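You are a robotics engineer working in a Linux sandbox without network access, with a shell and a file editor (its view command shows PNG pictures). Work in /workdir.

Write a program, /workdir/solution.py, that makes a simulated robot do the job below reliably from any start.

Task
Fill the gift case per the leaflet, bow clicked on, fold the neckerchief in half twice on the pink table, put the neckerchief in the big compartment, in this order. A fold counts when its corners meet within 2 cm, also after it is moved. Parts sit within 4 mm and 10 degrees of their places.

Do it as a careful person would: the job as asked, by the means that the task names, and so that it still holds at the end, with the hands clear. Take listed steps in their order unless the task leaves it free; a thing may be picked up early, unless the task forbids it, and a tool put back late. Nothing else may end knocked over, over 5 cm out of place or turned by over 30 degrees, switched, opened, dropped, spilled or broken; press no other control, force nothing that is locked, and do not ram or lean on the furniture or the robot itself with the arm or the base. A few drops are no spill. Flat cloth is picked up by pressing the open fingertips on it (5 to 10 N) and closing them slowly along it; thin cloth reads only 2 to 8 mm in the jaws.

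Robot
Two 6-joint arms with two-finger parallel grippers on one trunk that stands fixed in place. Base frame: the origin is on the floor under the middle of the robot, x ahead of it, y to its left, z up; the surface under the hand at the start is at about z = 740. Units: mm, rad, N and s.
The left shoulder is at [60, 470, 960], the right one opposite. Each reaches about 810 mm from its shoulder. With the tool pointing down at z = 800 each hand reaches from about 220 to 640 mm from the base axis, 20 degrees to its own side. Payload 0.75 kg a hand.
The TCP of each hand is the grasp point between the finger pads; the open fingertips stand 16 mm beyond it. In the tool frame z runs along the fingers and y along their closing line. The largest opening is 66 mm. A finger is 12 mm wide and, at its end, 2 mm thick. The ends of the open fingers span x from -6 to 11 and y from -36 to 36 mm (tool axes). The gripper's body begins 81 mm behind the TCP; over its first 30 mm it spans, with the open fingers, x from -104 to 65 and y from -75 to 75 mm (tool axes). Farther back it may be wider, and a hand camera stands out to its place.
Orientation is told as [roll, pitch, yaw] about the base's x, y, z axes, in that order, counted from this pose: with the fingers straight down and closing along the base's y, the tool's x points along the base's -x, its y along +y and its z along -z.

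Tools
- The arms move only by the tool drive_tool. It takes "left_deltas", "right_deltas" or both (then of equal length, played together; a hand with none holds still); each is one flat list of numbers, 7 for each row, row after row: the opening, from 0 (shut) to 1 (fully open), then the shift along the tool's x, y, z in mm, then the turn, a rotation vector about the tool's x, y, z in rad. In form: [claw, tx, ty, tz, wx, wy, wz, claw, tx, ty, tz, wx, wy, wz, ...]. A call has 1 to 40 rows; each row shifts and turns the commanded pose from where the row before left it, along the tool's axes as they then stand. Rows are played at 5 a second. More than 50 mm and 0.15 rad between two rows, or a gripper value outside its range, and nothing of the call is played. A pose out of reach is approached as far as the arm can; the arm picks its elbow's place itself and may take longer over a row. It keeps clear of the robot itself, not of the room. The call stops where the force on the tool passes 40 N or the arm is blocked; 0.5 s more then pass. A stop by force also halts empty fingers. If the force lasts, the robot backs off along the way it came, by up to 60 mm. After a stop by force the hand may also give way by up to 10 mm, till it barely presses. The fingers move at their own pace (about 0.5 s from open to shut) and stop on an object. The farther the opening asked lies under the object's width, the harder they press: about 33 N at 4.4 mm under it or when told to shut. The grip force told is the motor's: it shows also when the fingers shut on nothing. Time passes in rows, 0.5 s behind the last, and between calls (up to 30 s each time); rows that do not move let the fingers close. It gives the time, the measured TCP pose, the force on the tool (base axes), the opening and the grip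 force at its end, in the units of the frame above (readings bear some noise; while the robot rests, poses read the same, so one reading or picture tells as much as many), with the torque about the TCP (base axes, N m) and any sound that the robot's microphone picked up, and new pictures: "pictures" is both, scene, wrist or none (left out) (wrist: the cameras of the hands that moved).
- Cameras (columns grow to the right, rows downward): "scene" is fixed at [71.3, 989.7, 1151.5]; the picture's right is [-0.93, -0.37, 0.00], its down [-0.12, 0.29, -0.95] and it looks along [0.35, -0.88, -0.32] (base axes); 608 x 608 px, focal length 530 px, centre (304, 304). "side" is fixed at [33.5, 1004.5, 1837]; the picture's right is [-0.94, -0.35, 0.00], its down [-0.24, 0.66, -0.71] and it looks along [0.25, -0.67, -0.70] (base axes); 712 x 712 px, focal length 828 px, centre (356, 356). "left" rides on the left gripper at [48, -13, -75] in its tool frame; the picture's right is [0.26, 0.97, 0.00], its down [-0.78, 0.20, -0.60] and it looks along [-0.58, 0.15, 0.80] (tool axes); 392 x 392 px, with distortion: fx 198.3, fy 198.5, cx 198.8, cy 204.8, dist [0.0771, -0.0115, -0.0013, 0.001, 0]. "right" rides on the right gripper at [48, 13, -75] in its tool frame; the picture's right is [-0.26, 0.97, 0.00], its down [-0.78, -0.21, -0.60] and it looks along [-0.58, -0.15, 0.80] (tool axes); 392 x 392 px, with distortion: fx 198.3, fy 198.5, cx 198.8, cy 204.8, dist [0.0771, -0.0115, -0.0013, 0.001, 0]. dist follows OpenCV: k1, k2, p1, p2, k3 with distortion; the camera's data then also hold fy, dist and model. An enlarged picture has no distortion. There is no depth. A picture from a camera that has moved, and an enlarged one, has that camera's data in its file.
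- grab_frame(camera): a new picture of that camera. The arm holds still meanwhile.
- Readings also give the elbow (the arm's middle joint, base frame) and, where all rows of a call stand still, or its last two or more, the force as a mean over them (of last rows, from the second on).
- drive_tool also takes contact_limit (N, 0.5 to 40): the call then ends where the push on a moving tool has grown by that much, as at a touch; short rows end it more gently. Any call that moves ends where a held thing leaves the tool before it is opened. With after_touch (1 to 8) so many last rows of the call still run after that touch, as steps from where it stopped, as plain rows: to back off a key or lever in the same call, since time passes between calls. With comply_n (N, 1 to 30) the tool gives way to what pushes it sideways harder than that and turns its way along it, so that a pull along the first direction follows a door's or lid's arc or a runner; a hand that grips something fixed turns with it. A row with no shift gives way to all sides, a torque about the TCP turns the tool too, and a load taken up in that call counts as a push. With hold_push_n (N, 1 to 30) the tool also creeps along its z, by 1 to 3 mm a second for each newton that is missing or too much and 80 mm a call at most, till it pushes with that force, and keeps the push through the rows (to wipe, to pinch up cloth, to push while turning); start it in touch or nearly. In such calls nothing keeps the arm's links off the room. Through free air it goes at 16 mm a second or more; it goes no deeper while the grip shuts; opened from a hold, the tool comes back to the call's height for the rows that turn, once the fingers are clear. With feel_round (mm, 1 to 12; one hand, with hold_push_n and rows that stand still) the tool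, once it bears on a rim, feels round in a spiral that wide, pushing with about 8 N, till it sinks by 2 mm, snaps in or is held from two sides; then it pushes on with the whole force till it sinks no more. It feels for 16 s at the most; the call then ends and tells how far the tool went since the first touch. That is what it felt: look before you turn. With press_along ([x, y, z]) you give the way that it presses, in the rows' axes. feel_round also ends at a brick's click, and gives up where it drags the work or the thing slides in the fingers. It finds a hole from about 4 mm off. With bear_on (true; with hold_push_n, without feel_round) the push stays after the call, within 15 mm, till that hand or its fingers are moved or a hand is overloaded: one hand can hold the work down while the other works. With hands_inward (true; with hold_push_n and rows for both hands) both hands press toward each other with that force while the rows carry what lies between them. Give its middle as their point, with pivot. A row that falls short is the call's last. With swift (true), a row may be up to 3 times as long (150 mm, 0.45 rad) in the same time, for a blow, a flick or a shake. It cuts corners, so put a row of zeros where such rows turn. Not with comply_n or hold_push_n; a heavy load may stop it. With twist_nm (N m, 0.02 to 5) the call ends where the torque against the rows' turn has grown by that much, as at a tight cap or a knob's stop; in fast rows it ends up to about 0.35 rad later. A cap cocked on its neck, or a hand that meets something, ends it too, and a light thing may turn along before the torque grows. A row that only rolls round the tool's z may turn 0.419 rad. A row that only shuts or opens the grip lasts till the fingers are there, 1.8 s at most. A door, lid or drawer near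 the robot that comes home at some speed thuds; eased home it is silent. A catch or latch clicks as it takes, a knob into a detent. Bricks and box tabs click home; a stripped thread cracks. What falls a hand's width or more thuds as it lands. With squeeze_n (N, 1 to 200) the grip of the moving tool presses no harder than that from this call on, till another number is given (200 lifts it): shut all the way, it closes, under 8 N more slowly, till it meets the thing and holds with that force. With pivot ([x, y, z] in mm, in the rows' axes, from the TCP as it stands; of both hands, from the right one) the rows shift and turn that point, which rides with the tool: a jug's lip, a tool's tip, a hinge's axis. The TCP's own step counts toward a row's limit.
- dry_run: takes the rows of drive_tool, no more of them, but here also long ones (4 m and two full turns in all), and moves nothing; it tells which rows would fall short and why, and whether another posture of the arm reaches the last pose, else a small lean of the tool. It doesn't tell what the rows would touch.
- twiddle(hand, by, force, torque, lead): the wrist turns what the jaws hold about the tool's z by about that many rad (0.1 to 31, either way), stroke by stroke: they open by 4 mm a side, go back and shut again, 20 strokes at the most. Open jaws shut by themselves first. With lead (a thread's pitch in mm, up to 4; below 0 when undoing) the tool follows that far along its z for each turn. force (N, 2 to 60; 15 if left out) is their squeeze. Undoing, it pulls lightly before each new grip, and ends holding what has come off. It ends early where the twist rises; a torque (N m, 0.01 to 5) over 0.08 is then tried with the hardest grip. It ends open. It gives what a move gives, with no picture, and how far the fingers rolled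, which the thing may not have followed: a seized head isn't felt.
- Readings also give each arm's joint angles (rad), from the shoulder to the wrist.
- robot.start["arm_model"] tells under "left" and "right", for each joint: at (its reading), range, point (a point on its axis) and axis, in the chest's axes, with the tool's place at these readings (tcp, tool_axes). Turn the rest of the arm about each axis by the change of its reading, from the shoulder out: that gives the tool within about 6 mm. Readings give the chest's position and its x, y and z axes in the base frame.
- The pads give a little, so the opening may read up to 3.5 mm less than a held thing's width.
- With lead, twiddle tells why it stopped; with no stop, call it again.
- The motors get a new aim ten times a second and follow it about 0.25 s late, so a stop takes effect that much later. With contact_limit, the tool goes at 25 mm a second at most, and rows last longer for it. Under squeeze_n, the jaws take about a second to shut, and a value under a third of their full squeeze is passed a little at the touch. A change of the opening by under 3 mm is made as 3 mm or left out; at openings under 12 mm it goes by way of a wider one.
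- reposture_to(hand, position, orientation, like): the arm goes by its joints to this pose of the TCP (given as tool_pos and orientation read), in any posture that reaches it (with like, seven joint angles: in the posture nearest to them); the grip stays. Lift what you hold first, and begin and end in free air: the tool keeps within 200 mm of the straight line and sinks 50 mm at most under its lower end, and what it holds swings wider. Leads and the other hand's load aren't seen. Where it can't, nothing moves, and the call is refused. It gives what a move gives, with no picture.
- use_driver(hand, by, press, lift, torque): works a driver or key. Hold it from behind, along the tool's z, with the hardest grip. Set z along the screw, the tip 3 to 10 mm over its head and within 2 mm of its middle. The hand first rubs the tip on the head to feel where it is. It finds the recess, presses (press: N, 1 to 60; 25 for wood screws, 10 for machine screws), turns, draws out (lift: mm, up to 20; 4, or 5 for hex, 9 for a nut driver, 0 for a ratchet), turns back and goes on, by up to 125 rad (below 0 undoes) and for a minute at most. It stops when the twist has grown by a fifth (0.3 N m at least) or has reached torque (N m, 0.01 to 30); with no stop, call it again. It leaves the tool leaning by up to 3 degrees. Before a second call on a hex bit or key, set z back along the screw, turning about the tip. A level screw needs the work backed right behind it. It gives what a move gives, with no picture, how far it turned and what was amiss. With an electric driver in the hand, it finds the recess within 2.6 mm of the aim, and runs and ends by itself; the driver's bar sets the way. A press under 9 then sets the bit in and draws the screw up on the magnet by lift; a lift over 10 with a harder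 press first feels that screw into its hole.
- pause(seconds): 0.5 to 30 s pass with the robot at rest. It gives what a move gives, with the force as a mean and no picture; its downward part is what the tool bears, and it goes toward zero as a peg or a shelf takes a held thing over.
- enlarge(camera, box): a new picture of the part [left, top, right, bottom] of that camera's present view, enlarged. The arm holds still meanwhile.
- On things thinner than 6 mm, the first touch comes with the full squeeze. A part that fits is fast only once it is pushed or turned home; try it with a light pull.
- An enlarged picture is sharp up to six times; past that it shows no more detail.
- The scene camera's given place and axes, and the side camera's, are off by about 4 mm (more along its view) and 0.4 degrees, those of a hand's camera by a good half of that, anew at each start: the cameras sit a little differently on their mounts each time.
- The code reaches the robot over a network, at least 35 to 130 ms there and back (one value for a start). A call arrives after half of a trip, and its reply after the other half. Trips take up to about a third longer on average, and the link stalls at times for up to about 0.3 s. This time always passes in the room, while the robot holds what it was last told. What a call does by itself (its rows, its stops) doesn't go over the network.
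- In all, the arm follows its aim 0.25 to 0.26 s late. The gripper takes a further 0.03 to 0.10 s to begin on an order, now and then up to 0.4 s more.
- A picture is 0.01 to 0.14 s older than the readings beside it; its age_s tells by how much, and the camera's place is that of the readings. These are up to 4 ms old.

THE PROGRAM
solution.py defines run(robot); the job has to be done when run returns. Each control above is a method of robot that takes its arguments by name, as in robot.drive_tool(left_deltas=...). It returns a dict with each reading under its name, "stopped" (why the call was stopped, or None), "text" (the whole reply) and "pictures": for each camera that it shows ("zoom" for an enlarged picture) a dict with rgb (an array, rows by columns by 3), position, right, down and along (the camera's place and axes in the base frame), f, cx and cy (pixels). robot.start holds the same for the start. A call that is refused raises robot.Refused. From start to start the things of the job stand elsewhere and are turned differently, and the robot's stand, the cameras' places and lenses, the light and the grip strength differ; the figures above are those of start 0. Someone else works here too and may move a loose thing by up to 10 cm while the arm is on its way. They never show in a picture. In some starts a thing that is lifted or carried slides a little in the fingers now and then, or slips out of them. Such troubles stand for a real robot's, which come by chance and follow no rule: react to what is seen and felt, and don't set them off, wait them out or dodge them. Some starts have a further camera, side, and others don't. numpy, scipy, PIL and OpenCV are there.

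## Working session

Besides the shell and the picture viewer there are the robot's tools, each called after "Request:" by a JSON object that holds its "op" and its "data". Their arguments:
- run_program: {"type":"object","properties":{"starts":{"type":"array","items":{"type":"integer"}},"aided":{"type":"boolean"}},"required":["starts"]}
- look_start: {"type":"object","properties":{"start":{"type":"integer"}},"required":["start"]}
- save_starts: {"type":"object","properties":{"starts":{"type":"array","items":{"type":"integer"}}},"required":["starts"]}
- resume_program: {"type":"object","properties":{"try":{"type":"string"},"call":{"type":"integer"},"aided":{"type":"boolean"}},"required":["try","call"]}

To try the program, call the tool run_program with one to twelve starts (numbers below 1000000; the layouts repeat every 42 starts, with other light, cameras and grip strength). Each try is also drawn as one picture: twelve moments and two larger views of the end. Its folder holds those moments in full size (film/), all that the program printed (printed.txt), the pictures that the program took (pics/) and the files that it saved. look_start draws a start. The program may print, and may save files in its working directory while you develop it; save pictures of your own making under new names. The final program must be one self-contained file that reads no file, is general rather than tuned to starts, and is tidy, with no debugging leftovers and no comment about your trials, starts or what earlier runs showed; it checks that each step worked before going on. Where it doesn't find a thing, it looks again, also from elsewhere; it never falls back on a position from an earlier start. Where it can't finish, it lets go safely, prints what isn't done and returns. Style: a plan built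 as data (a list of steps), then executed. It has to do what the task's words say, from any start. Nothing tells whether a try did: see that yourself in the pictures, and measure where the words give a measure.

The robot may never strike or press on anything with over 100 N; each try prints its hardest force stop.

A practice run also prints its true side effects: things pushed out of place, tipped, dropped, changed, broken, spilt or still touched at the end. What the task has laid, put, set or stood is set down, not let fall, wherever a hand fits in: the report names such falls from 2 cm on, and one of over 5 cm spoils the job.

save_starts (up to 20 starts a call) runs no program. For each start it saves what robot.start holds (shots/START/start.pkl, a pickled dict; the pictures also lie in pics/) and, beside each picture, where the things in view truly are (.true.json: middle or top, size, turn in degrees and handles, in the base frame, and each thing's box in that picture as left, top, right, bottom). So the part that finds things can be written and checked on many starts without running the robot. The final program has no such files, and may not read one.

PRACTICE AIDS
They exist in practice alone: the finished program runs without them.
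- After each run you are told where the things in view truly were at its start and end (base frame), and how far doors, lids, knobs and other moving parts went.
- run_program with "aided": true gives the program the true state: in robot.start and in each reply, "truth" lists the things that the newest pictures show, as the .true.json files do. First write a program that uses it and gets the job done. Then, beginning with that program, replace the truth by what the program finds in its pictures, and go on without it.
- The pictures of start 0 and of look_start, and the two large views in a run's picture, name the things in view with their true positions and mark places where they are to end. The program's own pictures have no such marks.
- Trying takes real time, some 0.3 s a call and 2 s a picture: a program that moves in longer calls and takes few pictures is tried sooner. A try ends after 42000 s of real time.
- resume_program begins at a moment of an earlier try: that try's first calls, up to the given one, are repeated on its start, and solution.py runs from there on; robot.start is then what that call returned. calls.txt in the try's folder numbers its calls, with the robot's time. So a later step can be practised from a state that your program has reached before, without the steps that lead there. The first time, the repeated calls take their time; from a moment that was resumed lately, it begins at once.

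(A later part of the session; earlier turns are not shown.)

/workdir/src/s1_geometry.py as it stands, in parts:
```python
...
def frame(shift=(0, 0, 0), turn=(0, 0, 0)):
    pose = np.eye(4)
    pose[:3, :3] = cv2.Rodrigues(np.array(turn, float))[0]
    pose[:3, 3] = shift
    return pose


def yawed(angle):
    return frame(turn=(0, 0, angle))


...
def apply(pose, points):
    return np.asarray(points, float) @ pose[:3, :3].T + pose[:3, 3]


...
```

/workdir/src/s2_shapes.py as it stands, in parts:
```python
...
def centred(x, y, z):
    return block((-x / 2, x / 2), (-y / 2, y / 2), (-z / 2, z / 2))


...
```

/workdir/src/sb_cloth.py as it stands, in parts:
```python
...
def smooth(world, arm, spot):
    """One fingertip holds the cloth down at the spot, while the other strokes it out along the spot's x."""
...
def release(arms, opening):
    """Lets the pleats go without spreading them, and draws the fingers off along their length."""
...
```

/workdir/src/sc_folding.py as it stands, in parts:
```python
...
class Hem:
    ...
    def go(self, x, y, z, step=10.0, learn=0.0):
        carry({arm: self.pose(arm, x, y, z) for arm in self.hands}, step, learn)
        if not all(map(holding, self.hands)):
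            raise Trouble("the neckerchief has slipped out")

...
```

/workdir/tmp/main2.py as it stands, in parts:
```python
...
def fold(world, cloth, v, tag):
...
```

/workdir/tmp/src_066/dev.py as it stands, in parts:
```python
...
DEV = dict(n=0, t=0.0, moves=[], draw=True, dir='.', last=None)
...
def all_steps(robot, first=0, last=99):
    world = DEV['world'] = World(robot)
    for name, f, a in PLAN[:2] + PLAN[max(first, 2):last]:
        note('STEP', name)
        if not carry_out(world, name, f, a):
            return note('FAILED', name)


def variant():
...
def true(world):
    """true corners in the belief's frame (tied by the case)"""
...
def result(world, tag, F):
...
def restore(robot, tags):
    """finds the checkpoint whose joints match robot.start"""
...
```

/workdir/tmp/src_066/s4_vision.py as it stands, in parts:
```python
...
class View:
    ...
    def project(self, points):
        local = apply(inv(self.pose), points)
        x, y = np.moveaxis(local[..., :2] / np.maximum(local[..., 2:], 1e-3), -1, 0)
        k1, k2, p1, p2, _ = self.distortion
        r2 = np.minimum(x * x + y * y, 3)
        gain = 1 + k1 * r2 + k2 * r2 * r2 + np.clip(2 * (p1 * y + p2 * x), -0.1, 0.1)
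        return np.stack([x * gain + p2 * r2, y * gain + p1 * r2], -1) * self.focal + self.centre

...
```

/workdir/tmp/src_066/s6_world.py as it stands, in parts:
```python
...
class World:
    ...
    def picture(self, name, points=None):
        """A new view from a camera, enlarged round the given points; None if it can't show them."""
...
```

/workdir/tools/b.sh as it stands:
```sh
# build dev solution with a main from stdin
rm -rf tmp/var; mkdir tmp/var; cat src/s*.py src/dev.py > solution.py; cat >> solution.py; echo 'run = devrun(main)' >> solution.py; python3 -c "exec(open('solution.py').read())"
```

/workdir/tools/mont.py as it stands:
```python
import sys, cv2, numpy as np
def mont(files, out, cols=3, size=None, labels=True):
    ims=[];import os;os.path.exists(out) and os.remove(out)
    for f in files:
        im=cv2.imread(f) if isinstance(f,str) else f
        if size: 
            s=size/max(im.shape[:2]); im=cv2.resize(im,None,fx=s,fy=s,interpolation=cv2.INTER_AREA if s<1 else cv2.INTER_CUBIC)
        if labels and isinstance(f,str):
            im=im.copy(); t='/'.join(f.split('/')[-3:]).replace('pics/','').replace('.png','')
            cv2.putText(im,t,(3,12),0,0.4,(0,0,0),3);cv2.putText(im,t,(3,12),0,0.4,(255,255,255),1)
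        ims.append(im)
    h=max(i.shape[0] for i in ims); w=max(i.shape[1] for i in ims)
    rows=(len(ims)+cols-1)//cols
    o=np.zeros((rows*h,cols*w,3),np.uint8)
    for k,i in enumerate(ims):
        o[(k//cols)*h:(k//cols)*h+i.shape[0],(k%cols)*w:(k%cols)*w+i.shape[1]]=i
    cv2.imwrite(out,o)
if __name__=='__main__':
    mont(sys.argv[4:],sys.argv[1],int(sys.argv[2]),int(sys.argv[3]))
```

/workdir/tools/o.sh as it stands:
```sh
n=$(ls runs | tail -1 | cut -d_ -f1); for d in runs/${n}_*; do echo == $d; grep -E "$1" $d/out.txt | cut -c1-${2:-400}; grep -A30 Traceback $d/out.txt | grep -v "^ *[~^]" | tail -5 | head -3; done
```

View /workdir/tmp/m.png

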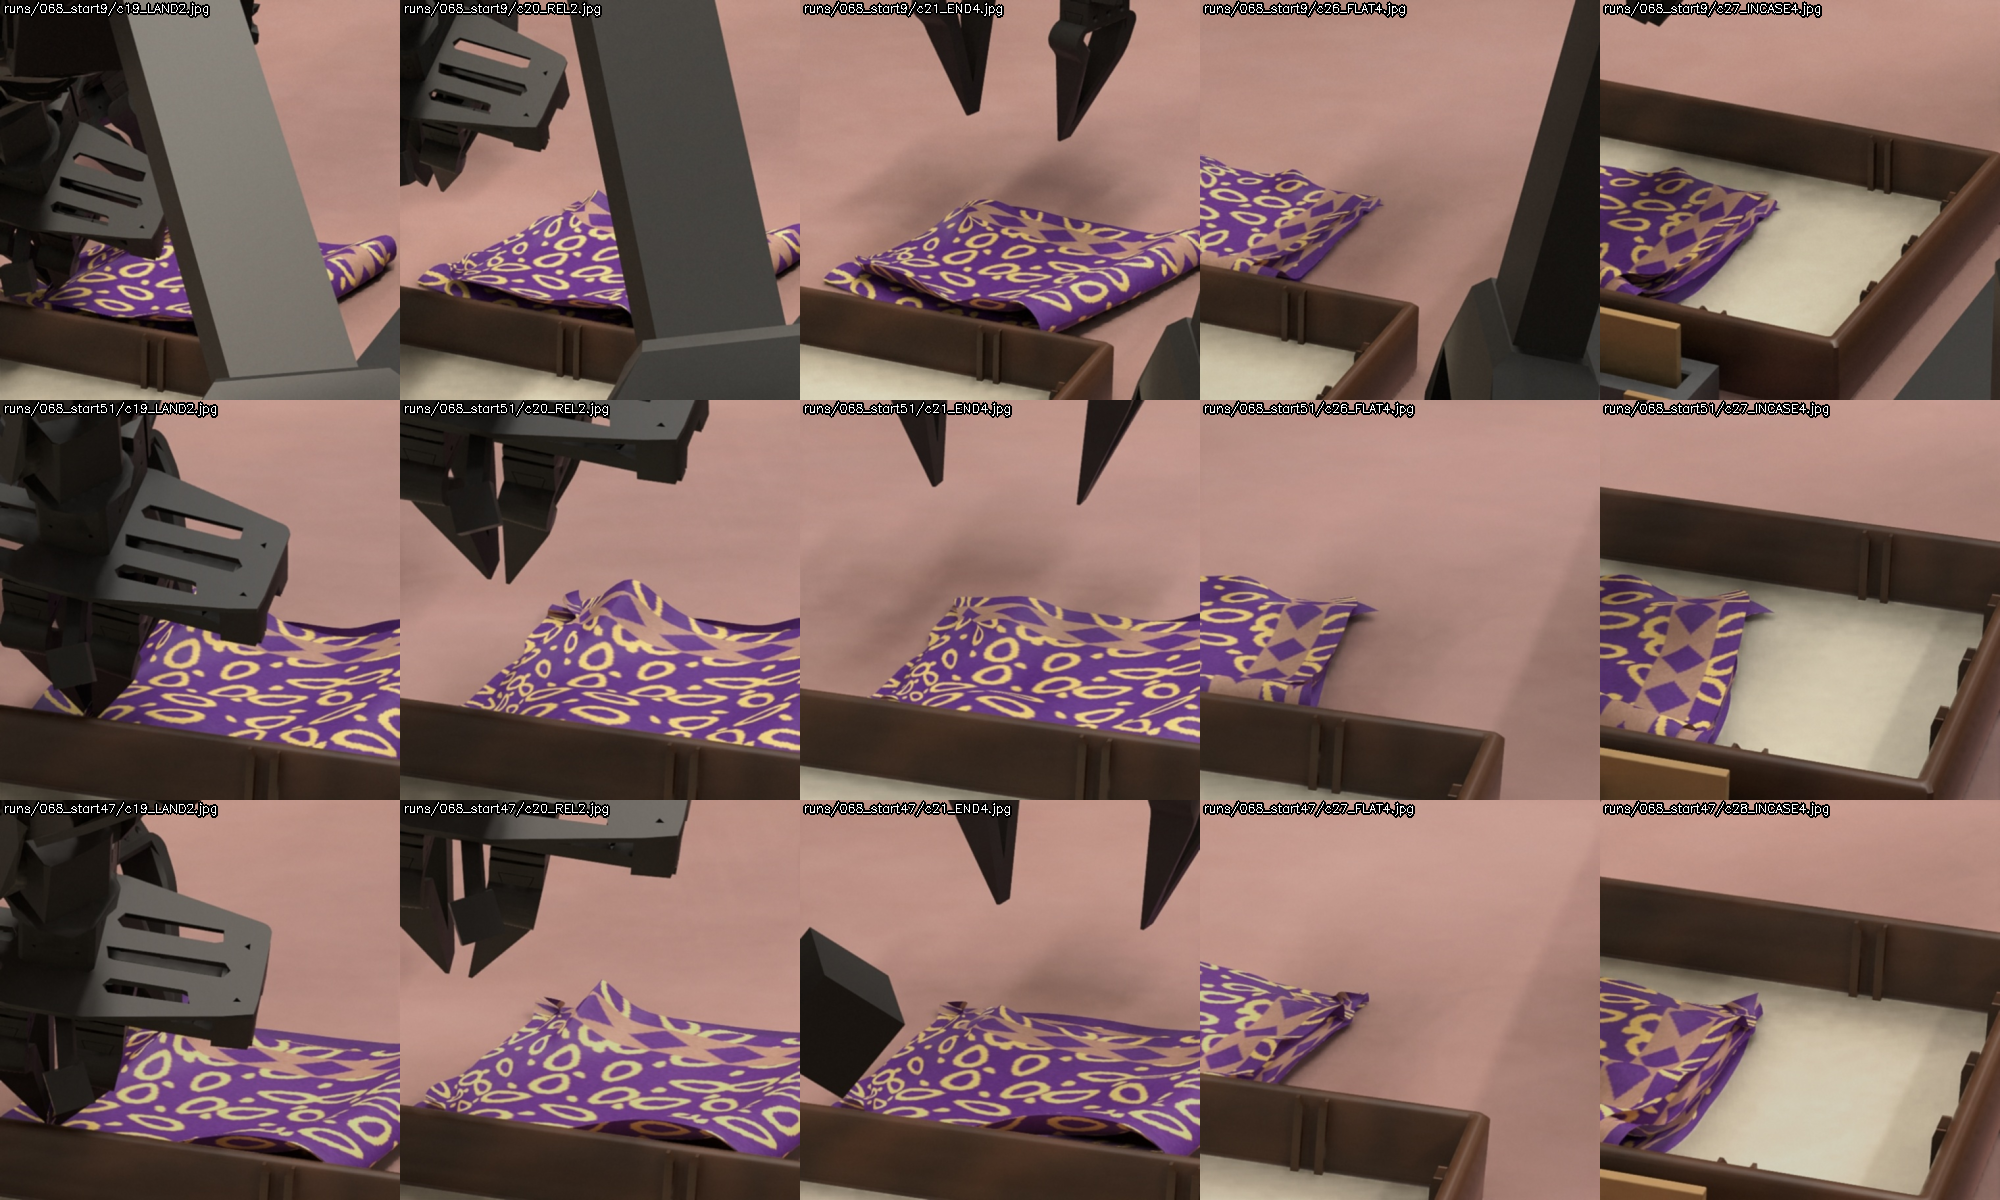

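```bash
cd /workdir && for n in 052 053 054 055 056 057 058 059 060 061 062; do d=$(ls -d runs/${n}_* | head -1); echo "#### $d ($(ls -d runs/${n}_* | wc -l))"; awk '/^def draw_silhouette/{f=1} f&&/^def |^[A-Z]/&&!/draw_silhouette/{g=1} g' $d/solution.py | grep -v '^$' | cut -c1-170 | head -24; done; head -5 runs/068_start9/calls.txt
```

```text
#### runs/052_start1 (6)
def main(robot):
    DEV.update(draw=False, checkpoints=True)
    all_steps(robot, 12)
run = devrun(main)
#### runs/053_start3 (2)
def main(robot):
    DEV.update(draw=False, checkpoints=True)
    all_steps(robot, 12)
run = devrun(main)
#### runs/054_start3 (1)
def closeup(world, tag, F, r=40):
    v = world.picture('scene', apply(F, centred(2 * r, 2 * r, r))); DEV['k'] = DEV.get('k', 0) + 1
    if v:
        cv2.imwrite('z%02d_%s.jpg' % (DEV['k'], tag), np.clip(v.rgb[..., ::-1], 0, 255).astype(np.uint8))
def free_go(hem, x, y, z, step=5, arms=None):
    carry({arm: hem.place @ frame((x, y, z)) @ hand for arm, hand in hem.hands.items() if not arms or arm in arms}, step)
def main(robot):
    DEV.update(draw=False, shots=False)
    world, hem = restore(robot, '053_*/cp_over1')
    k = variant()
    F = hem.place @ frame((0, -hem.half - hem.fold.insets["right"], 0))
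    hem.go(-6, 0, 2.5 + 1.2 * hem.fold.layers)
    result(world, 'LAND', F); closeup(world, 'land', F)
    release(hem.hands, 7)
    result(world, 'END', F); closeup(world, 'end', F)
    free_go(hem, -30, 0, 30, 12); free_go(hem, -30, 0, 4); free_go(hem, 0, 0, 4, 3)
    note('tips', [apply(inv(F), a.tip()).round() for a in hem.hands])
    result(world, 'MID', F); closeup(world, 'mid', F)
    free_go(hem, 30, 0, 4, 3); free_go(hem, 30, 0, 60, 12)
    result(world, 'IRON', F); closeup(world, 'iron', F)
run = devrun(main)
#### runs/055_start1 (4)
def main(robot):
    DEV.update(draw=False, checkpoints=True)
    all_steps(robot, 12)
run = devrun(main)
#### runs/056_start1 (1)
def closeup(world, tag, F, r=40):
    v = world.picture('scene', apply(F, centred(2 * r, 2 * r, r))); DEV['k'] = DEV.get('k', 0) + 1
    if v:
        cv2.imwrite('z%02d_%s.jpg' % (DEV['k'], tag), np.clip(v.rgb[..., ::-1], 0, 255).astype(np.uint8))
def free_go(hem, x, y, z, step=5, arms=None):
    carry({arm: hem.place @ frame((x, y, z)) @ hand for arm, hand in hem.hands.items() if not arms or arm in arms}, step)
def main(robot):
    DEV.update(draw=False, shots=False)
    world, hem = restore(robot, '055_*/cp_over2')
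    k = variant()
    F = hem.place @ frame((0, -hem.half - hem.fold.insets["right"], 0))
    hem.go(-6, 0, 2.5 + 1.2 * hem.fold.layers)
    result(world, 'LAND', F); closeup(world, 'land', F)
    release(hem.hands, 7)
    result(world, 'END', F); closeup(world, 'end', F)
    free_go(hem, -30, 0, 30, 12); free_go(hem, -30, 0, 6); free_go(hem, 0, 0, 5, 3)
    note('tips', [apply(inv(F), a.tip()).round() for a in hem.hands])
    result(world, 'MID', F); closeup(world, 'mid', F)
    free_go(hem, 30, 0, 5, 3); free_go(hem, 30, 0, 60, 12)
    result(world, 'IRON', F); closeup(world, 'iron', F)
run = devrun(main)
#### runs/057_start3 (1)
def main(robot):
    world = World(robot); L = world.arms['left']; R = world.arms['right']
    L.resync(); R.resync(); park(world, R)
    P = frame((300, -150, 905), (0, 0, 0.22)) @ edge_hand(L, 0.4)
    travel(world, L, P)
    for z in (165,):
        for tilt in (0, 0.2, 0.35, 0.5):
            out = []
            for x in range(280, 200, -10):
                G = lean_into_reach(L, frame((x, -160, 740 + z), (0, 0, 0.22)) @ frame(turn=(0, tilt, 0)) @ edge_hand(L, 0.4))
                D = inv(link_frames('left', L.command)[-1]) @ G
                r = robot.dry_run(left_deltas=[0, *D[:3, 3], *turn_of(D)])
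                if 'body' in r['text'] or 'short' in r['text']:
                    break
            print(z, tilt, x, np.degrees(np.arccos(-G[2, 2])), r['text'][:300])
run = devrun(main)
#### runs/058_start1 (6)
def main(robot):
    DEV.update(draw=False, checkpoints=True)
    if variant() % 2:
        PLAN[14][2][0].insets['right'] = 36
    all_steps(robot, 12)
run = devrun(main)
#### runs/059_start1 (6)
def main(robot):
    DEV.update(draw=False, checkpoints=True)
    k = variant()
    if k % 2:
        PLAN[14][2][0].opening = 44
    if k >= 4:
        PLAN[12][2][0].landing = (7, -4)
    all_steps(robot, 12)
run = devrun(main)
#### runs/060_start1 (6)
def main(robot):
    DEV.update(draw=False, checkpoints=True)
    globals()['TRIES'] = 1
    k = variant()
    if k % 2:
        PLAN[14][2][0].opening = 44
    if k >= 2:
        PLAN[12][2][0].landing = (7, -4)
    all_steps(robot, 12, 15)
run = devrun(main)
#### runs/061_start1 (1)
def closeup(world, tag, F, r=40):
    v = world.picture('scene', apply(F, centred(2 * r, 2 * r, r))); DEV['k'] = DEV.get('k', 0) + 1
    if v:
        cv2.imwrite('z%02d_%s.jpg' % (DEV['k'], tag), np.clip(v.rgb[..., ::-1], 0, 255).astype(np.uint8))
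def show(world, tag, F):
    result(world, tag, F); closeup(world, tag, F, 30)
def main(robot):
    DEV.update(draw=False, shots=False)
    world, hem = restore(robot, '058_*/cp_over2')
    F = hem.place @ frame((0, -hem.half - hem.fold.insets["right"], 0))
    R = world.arms['right']
    x, y = hem.fold.landing
    show(world, 'OVER', F)
    hem.hands[R] = on_top(frame(turn=(0, 0.7, 0)) @ hem.hands[R])
    hem.go(x - 2, y, 24)
    hem.go(x, y, 4.9)
    show(world, 'LAND', F)
    release(hem.hands, 7)
    show(world, 'END', F)
    make_way(world, R)
    # hold and iron
    hand = on_top(hand_at((0, 0, 0), -QUARTER))
    R.grip = 0
    travel(world, R, F @ frame((-30, 10, 40)) @ hand)
#### runs/062_start1 (6)
def main(robot):
    DEV.update(draw=False, checkpoints=True)
    globals()['TRIES'] = 1
    k = variant()
    if k % 2:
        f = PLAN[12][2][0]; f.landing, f.smoothed = (-22, -4), [-1, 1]
    all_steps(robot, 12, 15)
run = devrun(main)
1 0.9 s reposture_to
2 1.7 s reposture_to
3 5.7 s drive_tool
4 7.7 s drive_tool
5 7.8 s grab_frame
```

```bash
cd /workdir && grep -H "CHECKPOINT over2" runs/068_*/out.txt; cat > tmp/exp.py <<'E'
def closeup(world, tag, F, cam, r=40):
    v = world.picture(cam, apply(F @ frame((-15, 15, 0)), centred(2 * r, 2 * r, r))); DEV['k'] = DEV.get('k', 0) + 1
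    if v:
        im = np.clip(v.rgb[..., ::-1], 0, 255).astype(np.uint8).copy()
        for i, p in enumerate(v.project(true(world))):
            cv2.putText(im, '1234'[[3, 0, 1, 2].index(i)], (int(p[0]) + 2, int(p[1]) - 2), 0, 0.45, (0, 255, 0), 1); cv2.circle(im, (int(p[0]), int(p[1])), 2, (0, 255, 0), -1)
        cv2.imwrite('z%02d_%s.jpg' % (DEV['k'], tag), im)
def show(world, tag, F):
    result(world, tag, F); closeup(world, tag, F, 'right', 35)
E
cat > tmp/e1.py <<'E'
def main(robot):
    DEV.update(draw=False, shots=False)
    world, hem = restore(robot, '068_*/cp_over2')
    F = hem.place @ frame((0, -hem.half - hem.fold.insets["right"], 0))
    R = world.arms['right']
    x, y = hem.fold.landing
    hem.go(x, y, 4.9)
    release(hem.hands, 7)
    show(world, 'REL', F)
    smooth(world, R, F @ frame((-52, 24, 0)))
    show(world, 'S1', F)
    smooth(world, R, F @ frame((-45, 6, 0)))
    show(world, 'S2', F)
    smooth(world, R, F @ yawed(-0.78) @ frame((-45, 0, 0)))
    show(world, 'S3', F)
E
cat tmp/exp.py tmp/e1.py | sh tools/b.sh
```

```text
runs/068_start17/out.txt:284 CHECKPOINT over2 177
runs/068_start18/out.txt:273 CHECKPOINT over2 169
runs/068_start47/out.txt:272 CHECKPOINT over2 166
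runs/068_start5/out.txt:274 CHECKPOINT over2 164
runs/068_start51/out.txt:304 CHECKPOINT over2 179
runs/068_start9/out.txt:293 CHECKPOINT over2 177
```

```bash
cd /workdir && cat > tmp/e1.py <<'E'
def hem_result(world, tag, hem):
    F = hem.place @ frame((0, -hem.half - hem.fold.insets["right"], 0))
    R = world.arms['right']
    if tag == 'LAND':
        return result(world, tag, F)
    show(world, tag, F)
    if tag == 'END':
        strokes = [F @ frame((-45, 6, 0)), F @ yawed(-0.78) @ frame((-45, 0, 0))]
        for i in ((0, 1), (1, 0))[DEV['v'] % 2]:
            smooth(world, R, strokes[i])
            show(world, ('EDGE', 'DIAG')[i], F)
def main(robot):
    DEV.update(draw=False, checkpoints=True, shots=False, v=variant())
    globals()['TRIES'] = 2
    all_steps(robot, 12, 15)
E
cat tmp/exp.py tmp/e1.py | sh tools/b.sh
```

```text
(no output)
```

Request:
{"op": "run_program", "data": {"starts": [9,17,47,51,2,4], "aided": true}}

```text
start 9: the program ran to its end; ended at 323 s after 193 calls; force stops 0; side effects: none; picture: runs/069_start9/film.png
truly, at the start (base frame, mm): long divider middle [415.0, 202.0, 765.0], turned 0.0 degrees; short divider middle [285.0, 333.0, 765.0], turned -90.0 degrees; short divider middle [285.0, 297.0, 765.0], turned -90.0 degrees; short divider middle [285.0, 261.0, 765.0], turned -90.0 degrees; greeting card middle [285.0, 369.0, 767.0], turned 0.0 degrees; soap box middle [463.0, 302.0, 779.0], turned 13.0 degrees; rose water bottle middle [481.0, 430.0, 785.0], turned -144.0 degrees; amber oil bottle middle [585.0, 247.0, 785.0], turned 162.0 degrees; incense box middle [626.0, 356.0, 779.0], turned -103.0 degrees; red bow middle [371.0, 318.0, 752.0], turned 40.0 degrees; neckerchief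 middle [457.0, -299.0, 740.0], its own corners [[335.0, -92.0, 740.0], [250.0, -421.0, 740.0], [579.0, -506.0, 740.0], [664.0, -177.0, 743.0]], 100% lying open; pink table top [580.0, -70.0, 740.0], turned -90.0 degrees; big compartment top [447.0, 45.0, 746.0], turned -90.0 degrees; gift case middle [415.0, 45.0, 765.0], turned -90.0 degrees; gift case leaflet middle [721.0, -24.0, 873.0], turned -98.0 degrees
truly, at the end (base frame, mm): long divider middle [415.0, 202.0, 765.0], turned 0.0 degrees; short divider middle [285.0, 333.0, 765.0], turned -90.0 degrees; short divider middle [285.0, 297.0, 765.0], turned -90.0 degrees; short divider middle [285.0, 261.0, 765.0], turned -90.0 degrees; greeting card middle [285.0, 369.0, 767.0], turned 0.0 degrees; soap box middle [463.0, 302.0, 779.0], turned 13.0 degrees; rose water bottle middle [481.0, 430.0, 785.0], turned -144.0 degrees; amber oil bottle middle [585.0, 247.0, 785.0], turned 162.0 degrees; incense box middle [626.0, 356.0, 779.0], turned -103.0 degrees; red bow middle [371.0, 318.0, 752.0], turned 40.0 degrees; neckerchief middle [351.0, -199.0, 745.0], its own corners [[398.0, -273.0, 743.0], [388.0, -284.0, 747.0], [396.0, -282.0, 748.0], [395.0, -280.0, 740.0]], 22% lying open; pink table top [580.0, -70.0, 740.0], turned -90.0 degrees; big compartment top [426.0, 69.0, 746.0], turned -91.0 degrees; gift case middle [395.0, 69.0, 765.0], turned -91.0 degrees; gift case leaflet middle [721.0, -24.0, 873.0], turned -98.0 degrees

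start 17: the program ran to its end; ended at 334 s after 203 calls; force stops 0; side effects: none; picture: runs/069_start17/film.png
truly, at the start (base frame, mm): long divider middle [415.0, 202.0, 765.0], turned 0.0 degrees; short divider middle [285.0, 333.0, 765.0], turned -90.0 degrees; short divider middle [285.0, 297.0, 765.0], turned -90.0 degrees; short divider middle [285.0, 261.0, 765.0], turned -90.0 degrees; greeting card middle [285.0, 369.0, 767.0], turned 0.0 degrees; soap box middle [437.0, 489.0, 779.0], turned 96.0 degrees; rose water bottle middle [450.0, 307.0, 785.0], turned -84.0 degrees; amber oil bottle middle [458.0, 409.0, 785.0], turned 64.0 degrees; incense box middle [650.0, 324.0, 779.0], turned 66.0 degrees; red bow middle [556.0, 283.0, 752.0], turned -3.0 degrees; neckerchief middle [465.0, -291.0, 740.0], its own corners [[280.0, -138.0, 740.0], [313.0, -476.0, 740.0], [651.0, -443.0, 740.0], [618.0, -106.0, 743.0]], 100% lying open; pink table top [580.0, -70.0, 740.0], turned -90.0 degrees; big compartment top [447.0, 45.0, 746.0], turned -90.0 degrees; gift case middle [415.0, 45.0, 765.0], turned -90.0 degrees; gift case leaflet middle [695.0, -72.0, 873.0], turned -89.0 degrees
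truly, at the end (base frame, mm): long divider middle [415.0, 202.0, 765.0], turned 0.0 degrees; short divider middle [285.0, 333.0, 765.0], turned -90.0 degrees; short divider middle [285.0, 297.0, 765.0], turned -90.0 degrees; short divider middle [285.0, 261.0, 765.0], turned -90.0 degrees; greeting card middle [285.0, 369.0, 767.0], turned 0.0 degrees; soap box middle [437.0, 489.0, 779.0], turned 96.0 degrees; rose water bottle middle [450.0, 307.0, 785.0], turned -84.0 degrees; amber oil bottle middle [458.0, 409.0, 785.0], turned 64.0 degrees; incense box middle [650.0, 324.0, 779.0], turned 66.0 degrees; red bow middle [556.0, 283.0, 752.0], turned -3.0 degrees; neckerchief middle [390.0, -175.0, 744.0], its own corners [[476.0, -229.0, 741.0], [469.0, -241.0, 747.0], [463.0, -232.0, 745.0], [448.0, -234.0, 740.0]], 24% lying open; pink table top [580.0, -70.0, 740.0], turned -90.0 degrees; big compartment top [427.0, 66.0, 746.0], turned -90.0 degrees; gift case middle [395.0, 66.0, 765.0], turned -90.0 degrees; gift case leaflet middle [695.0, -72.0, 873.0], turned -89.0 degrees

start 47: the program ran to its end; ended at 330 s after 204 calls; force stops 0; side effects: none; picture: runs/069_start47/film.png
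truly, at the start (base frame, mm): long divider middle [415.0, 202.0, 765.0], turned 0.0 degrees; short divider middle [285.0, 333.0, 765.0], turned -90.0 degrees; short divider middle [285.0, 297.0, 765.0], turned -90.0 degrees; short divider middle [285.0, 261.0, 765.0], turned -90.0 degrees; greeting card middle [285.0, 369.0, 767.0], turned 0.0 degrees; soap box middle [672.0, 214.0, 779.0], turned 159.0 degrees; rose water bottle middle [521.0, 252.0, 785.0], turned 88.0 degrees; amber oil bottle middle [565.0, 422.0, 785.0], turned -13.0 degrees; incense box middle [579.0, 353.0, 779.0], turned 22.0 degrees; red bow middle [337.0, 464.0, 752.0], turned 40.0 degrees; neckerchief middle [432.0, -327.0, 740.0], its own corners [[268.0, -151.0, 740.0], [256.0, -491.0, 740.0], [596.0, -503.0, 740.0], [608.0, -163.0, 740.0]], 100% lying open; pink table top [580.0, -70.0, 740.0], turned -90.0 degrees; big compartment top [447.0, 45.0, 746.0], turned -90.0 degrees; gift case middle [415.0, 45.0, 765.0], turned -90.0 degrees; gift case leaflet middle [714.0, -75.0, 873.0], turned -93.0 degrees
truly, at the end (base frame, mm): long divider middle [415.0, 202.0, 765.0], turned 0.0 degrees; short divider middle [285.0, 333.0, 765.0], turned -90.0 degrees; short divider middle [285.0, 297.0, 765.0], turned -90.0 degrees; short divider middle [285.0, 261.0, 765.0], turned -90.0 degrees; greeting card middle [285.0, 369.0, 767.0], turned 0.0 degrees; soap box middle [672.0, 214.0, 779.0], turned 159.0 degrees; rose water bottle middle [521.0, 252.0, 785.0], turned 88.0 degrees; amber oil bottle middle [565.0, 422.0, 785.0], turned -13.0 degrees; incense box middle [579.0, 353.0, 779.0], turned 22.0 degrees; red bow middle [337.0, 464.0, 752.0], turned 40.0 degrees; neckerchief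 middle [360.0, -172.0, 744.0], its own corners [[419.0, -248.0, 740.0], [424.0, -241.0, 745.0], [424.0, -244.0, 747.0], [420.0, -245.0, 740.0]], 24% lying open; pink table top [580.0, -70.0, 740.0], turned -90.0 degrees; big compartment top [425.0, 67.0, 746.0], turned -90.0 degrees; gift case middle [393.0, 66.0, 765.0], turned -90.0 degrees; gift case leaflet middle [714.0, -75.0, 873.0], turned -93.0 degrees

start 51: the program ran to its end; ended at 185 s after 104 calls; force stops 0; side effects: none; picture: runs/069_start51/film.png
truly, at the start (base frame, mm): long divider middle [415.0, 202.0, 765.0], turned 0.0 degrees; short divider middle [285.0, 333.0, 765.0], turned -90.0 degrees; short divider middle [285.0, 297.0, 765.0], turned -90.0 degrees; short divider middle [285.0, 261.0, 765.0], turned -90.0 degrees; greeting card middle [285.0, 369.0, 767.0], turned 0.0 degrees; soap box middle [463.0, 302.0, 779.0], turned 13.0 degrees; rose water bottle middle [481.0, 430.0, 785.0], turned -144.0 degrees; amber oil bottle middle [585.0, 247.0, 785.0], turned 162.0 degrees; incense box middle [626.0, 356.0, 779.0], turned -103.0 degrees; red bow middle [371.0, 318.0, 752.0], turned 40.0 degrees; neckerchief middle [457.0, -299.0, 740.0], its own corners [[335.0, -92.0, 740.0], [250.0, -421.0, 740.0], [579.0, -506.0, 740.0], [664.0, -177.0, 743.0]], 100% lying open; pink table top [580.0, -70.0, 740.0], turned -90.0 degrees; big compartment top [447.0, 45.0, 746.0], turned -90.0 degrees; gift case middle [415.0, 45.0, 765.0], turned -90.0 degrees; gift case leaflet middle [721.0, -24.0, 873.0], turned -98.0 degrees
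truly, at the end (base frame, mm): long divider middle [415.0, 202.0, 765.0], turned 0.0 degrees; short divider middle [285.0, 333.0, 765.0], turned -90.0 degrees; short divider middle [285.0, 297.0, 765.0], turned -90.0 degrees; short divider middle [285.0, 261.0, 765.0], turned -90.0 degrees; greeting card middle [285.0, 369.0, 767.0], turned 0.0 degrees; soap box middle [463.0, 302.0, 779.0], turned 13.0 degrees; rose water bottle middle [481.0, 430.0, 785.0], turned -144.0 degrees; amber oil bottle middle [585.0, 247.0, 785.0], turned 162.0 degrees; incense box middle [626.0, 356.0, 779.0], turned -103.0 degrees; red bow middle [371.0, 318.0, 752.0], turned 40.0 degrees; neckerchief middle [440.0, -392.0, 744.0], its own corners [[351.0, -275.0, 745.0], [538.0, -533.0, 747.0], [566.0, -537.0, 740.0], [501.0, -210.0, 740.0]], 52% lying open; big compartment top [427.0, 67.0, 746.0], turned -90.0 degrees; perfume box middle [910.0, -558.0, 802.0], turned -92.0 degrees; perfume box middle [910.0, -480.0, 802.0], turned -89.0 degrees; perfume box middle [910.0, -636.0, 795.0], turned -88.0 degrees

start 2: the program ran to its end; ended at 318 s after 188 calls; force stops 0; side effects: none; picture: runs/069_start2/film.png
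truly, at the start (base frame, mm): long divider middle [415.0, 202.0, 765.0], turned 0.0 degrees; short divider middle [285.0, 333.0, 765.0], turned -90.0 degrees; short divider middle [285.0, 297.0, 765.0], turned -90.0 degrees; short divider middle [285.0, 261.0, 765.0], turned -90.0 degrees; greeting card middle [285.0, 369.0, 767.0], turned 0.0 degrees; soap box middle [607.0, 222.0, 779.0], turned -27.0 degrees; rose water bottle middle [262.0, 216.0, 785.0], turned -51.0 degrees; amber oil bottle middle [616.0, 100.0, 785.0], turned -101.0 degrees; incense box middle [536.0, 399.0, 779.0], turned -3.0 degrees; red bow middle [424.0, 315.0, 752.0], turned 129.0 degrees; neckerchief middle [470.0, -294.0, 740.0], its own corners [[274.0, -155.0, 740.0], [331.0, -490.0, 740.0], [666.0, -433.0, 740.0], [609.0, -98.0, 740.0]], 100% lying open; pink table top [580.0, -70.0, 740.0], turned -90.0 degrees; big compartment top [447.0, 45.0, 746.0], turned -90.0 degrees; gift case middle [415.0, 45.0, 765.0], turned -90.0 degrees
truly, at the end (base frame, mm): long divider middle [415.0, 202.0, 765.0], turned 0.0 degrees; short divider middle [285.0, 333.0, 765.0], turned -90.0 degrees; short divider middle [285.0, 297.0, 765.0], turned -90.0 degrees; short divider middle [285.0, 261.0, 765.0], turned -90.0 degrees; greeting card middle [285.0, 369.0, 767.0], turned 0.0 degrees; soap box middle [607.0, 222.0, 779.0], turned -27.0 degrees; rose water bottle middle [262.0, 216.0, 785.0], turned -51.0 degrees; amber oil bottle middle [616.0, 100.0, 785.0], turned -101.0 degrees; incense box middle [536.0, 399.0, 779.0], turned -3.0 degrees; red bow middle [424.0, 315.0, 752.0], turned 129.0 degrees; neckerchief middle [419.0, -179.0, 748.0], its own corners [[445.0, -284.0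, 745.0], [459.0, -274.0, 744.0], [371.0, -50.0, 751.0], [441.0, -283.0, 740.0]], 29% lying open; big compartment top [428.0, 58.0, 746.0], turned -89.0 degrees; gift case middle [397.0, 58.0, 765.0], turned -89.0 degrees; gift case leaflet middle [779.0, 111.0, 873.0], turned -91.0 degrees

start 4: the program ran to its end; ended at 329 s after 204 calls; force stops 0; side effects: none; picture: runs/069_start4/film.png
truly, at the start (base frame, mm): long divider middle [373.0, 440.0, 759.0], turned 102.0 degrees; short divider middle [285.0, 333.0, 765.0], turned -90.0 degrees; short divider middle [285.0, 297.0, 765.0], turned -90.0 degrees; short divider middle [285.0, 261.0, 765.0], turned -90.0 degrees; greeting card middle [285.0, 369.0, 767.0], turned 0.0 degrees; soap box middle [498.0, 298.0, 779.0], turned 133.0 degrees; rose water bottle middle [439.0, 501.0, 785.0], turned -1.0 degrees; amber oil bottle middle [567.0, 220.0, 785.0], turned -61.0 degrees; incense box middle [262.0, 461.0, 779.0], turned 48.0 degrees; red bow middle [648.0, 378.0, 752.0], turned 56.0 degrees; neckerchief middle [456.0, -313.0, 740.0], its own corners [[295.0, -134.0, 740.0], [277.0, -474.0, 740.0], [617.0, -492.0, 740.0], [635.0, -152.0, 740.0]], 100% lying open; pink table top [580.0, -70.0, 740.0], turned -90.0 degrees; big compartment top [447.0, 45.0, 746.0], turned -90.0 degrees; gift case middle [415.0, 45.0, 765.0], turned -90.0 degrees
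truly, at the end (base frame, mm): long divider middle [373.0, 440.0, 759.0], turned 102.0 degrees; short divider middle [285.0, 333.0, 765.0], turned -90.0 degrees; short divider middle [285.0, 297.0, 765.0], turned -90.0 degrees; short divider middle [285.0, 261.0, 765.0], turned -90.0 degrees; greeting card middle [285.0, 369.0, 767.0], turned 0.0 degrees; soap box middle [498.0, 298.0, 779.0], turned 133.0 degrees; rose water bottle middle [439.0, 501.0, 785.0], turned -1.0 degrees; amber oil bottle middle [567.0, 220.0, 785.0], turned -61.0 degrees; incense box middle [262.0, 461.0, 779.0], turned 48.0 degrees; red bow middle [648.0, 378.0, 752.0], turned 56.0 degrees; neckerchief middle [384.0, -158.0, 743.0], its own corners [[451.0, -225.0, 740.0], [460.0, -225.0, 749.0], [457.0, -221.0, 747.0], [451.0, -225.0, 740.0]], 23% lying open; big compartment top [427.0, 64.0, 746.0], turned -90.0 degrees; gift case middle [396.0, 64.0, 765.0], turned -90.0 degrees
```

```bash
cd /workdir; sh tools/o.sh '(REL|END|EDGE|DIAG).* gap|TROUBLE|STOP.*(force|reach)' 160; python3 tools/mont.py tmp/m.png 5 330 runs/069_*/z*.jpg
```

```text
== runs/069_start17
152 REL1 gap 7 xy 5 [[3,-3,3],[0,5,5]] [1,-6] 13 0.48
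275 REL2 gap 30 xy 30 [[27,8,1],[2,0,13],[0,-5,2]] [-20,-3] 20 0.24
296 END4 gap 28 xy 28 [[27,8,1],[18,4,12],[5,4,3]] [-18,-2] 19 0.24
309 EDGE4 gap 29 xy 29 [[28,7,1],[22,2,10],[16,5,5]] [-13,1] 20 0.23
324 DIAG4 gap 28 xy 28 [[28,5,1],[21,-7,7],[15,2,5]] [-4,-4] 20 0.24
== runs/069_start2
152 REL1 gap 8 xy 6 [[-3,-3,7],[2,6,5]] [1,-4] 8 0.48
285 REL2 gap 246 xy 245 [[3,3,3],[14,22,2],[-111,219,10]] [-22,-16] 37 0.29
306 END4 gap 245 xy 245 [[4,0,5],[16,12,4],[-113,215,11]] [-20,-13] 36 0.29
306 TROUBLE out of reach
318 TROUBLE the neckerchief does not lie folded in half
== runs/069_start4
151 REL1 gap 11 xy 9 [[-8,-2,3],[6,7,6]] [-2,-6] 9 0.49
277 REL2 gap 17 xy 11 [[0,0,1],[-5,-4,16],[-11,2,9]] [-4,-4] 21 0.23
297 END4 gap 13 xy 8 [[0,0,0],[7,0,11],[0,4,6]] [-7,-3] 18 0.24
310 DIAG4 gap 12 xy 7 [[0,0,0],[7,-1,10],[3,2,7]] [-7,0] 15 0.23
324 EDGE4 gap 13 xy 9 [[0,0,0],[9,0,9],[6,4,7]] [-10,1] 15 0.23
== runs/069_start47
158 REL1 gap 8 xy 6 [[4,-4,0],[1,4,7]] [-2,-5] 8 0.50
285 REL2 gap 20 xy 17 [[-2,-5,0],[-17,-1,11],[-12,-6,3]] [-2,1] 21 0.24
306 END4 gap 11 xy 9 [[-1,-3,0],[1,4,7],[-4,-3,6]] [1,2] 22 0.24
318 EDGE4 gap 10 xy 9 [[0,-3,0],[3,5,5],[4,2,7]] [0,3] 22 0.24
318 TROUBLE out of reach
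== runs/069_start51
166 STOP ['left hand out of reach, approached as fa: row 22 (row 22: joint 2 at its end (1 is at the shoulder); short by 20.0 mm and 0.035 ra']
166 TROUBLE the arm was stopped
185 STOP ['left hand out of reach, approached as fa: row 27 (row 27: joint 4 at its end (1 is at the shoulder); short by 22.0 mm and 0.105 ra']
185 TROUBLE the arm was stopped
== runs/069_start9
159 REL1 gap 10 xy 8 [[-5,-1,7],[3,8,6]] [1,-3] 10 0.48
290 REL2 gap 16 xy 13 [[1,7,6],[-6,-4,11],[-4,-1,16]] [-10,-5] 32 0.22
311 END4 gap 15 xy 15 [[1,8,3],[-6,-6,7],[1,-2,8]] [-13,-5] 32 0.22
311 TROUBLE out of reach
```

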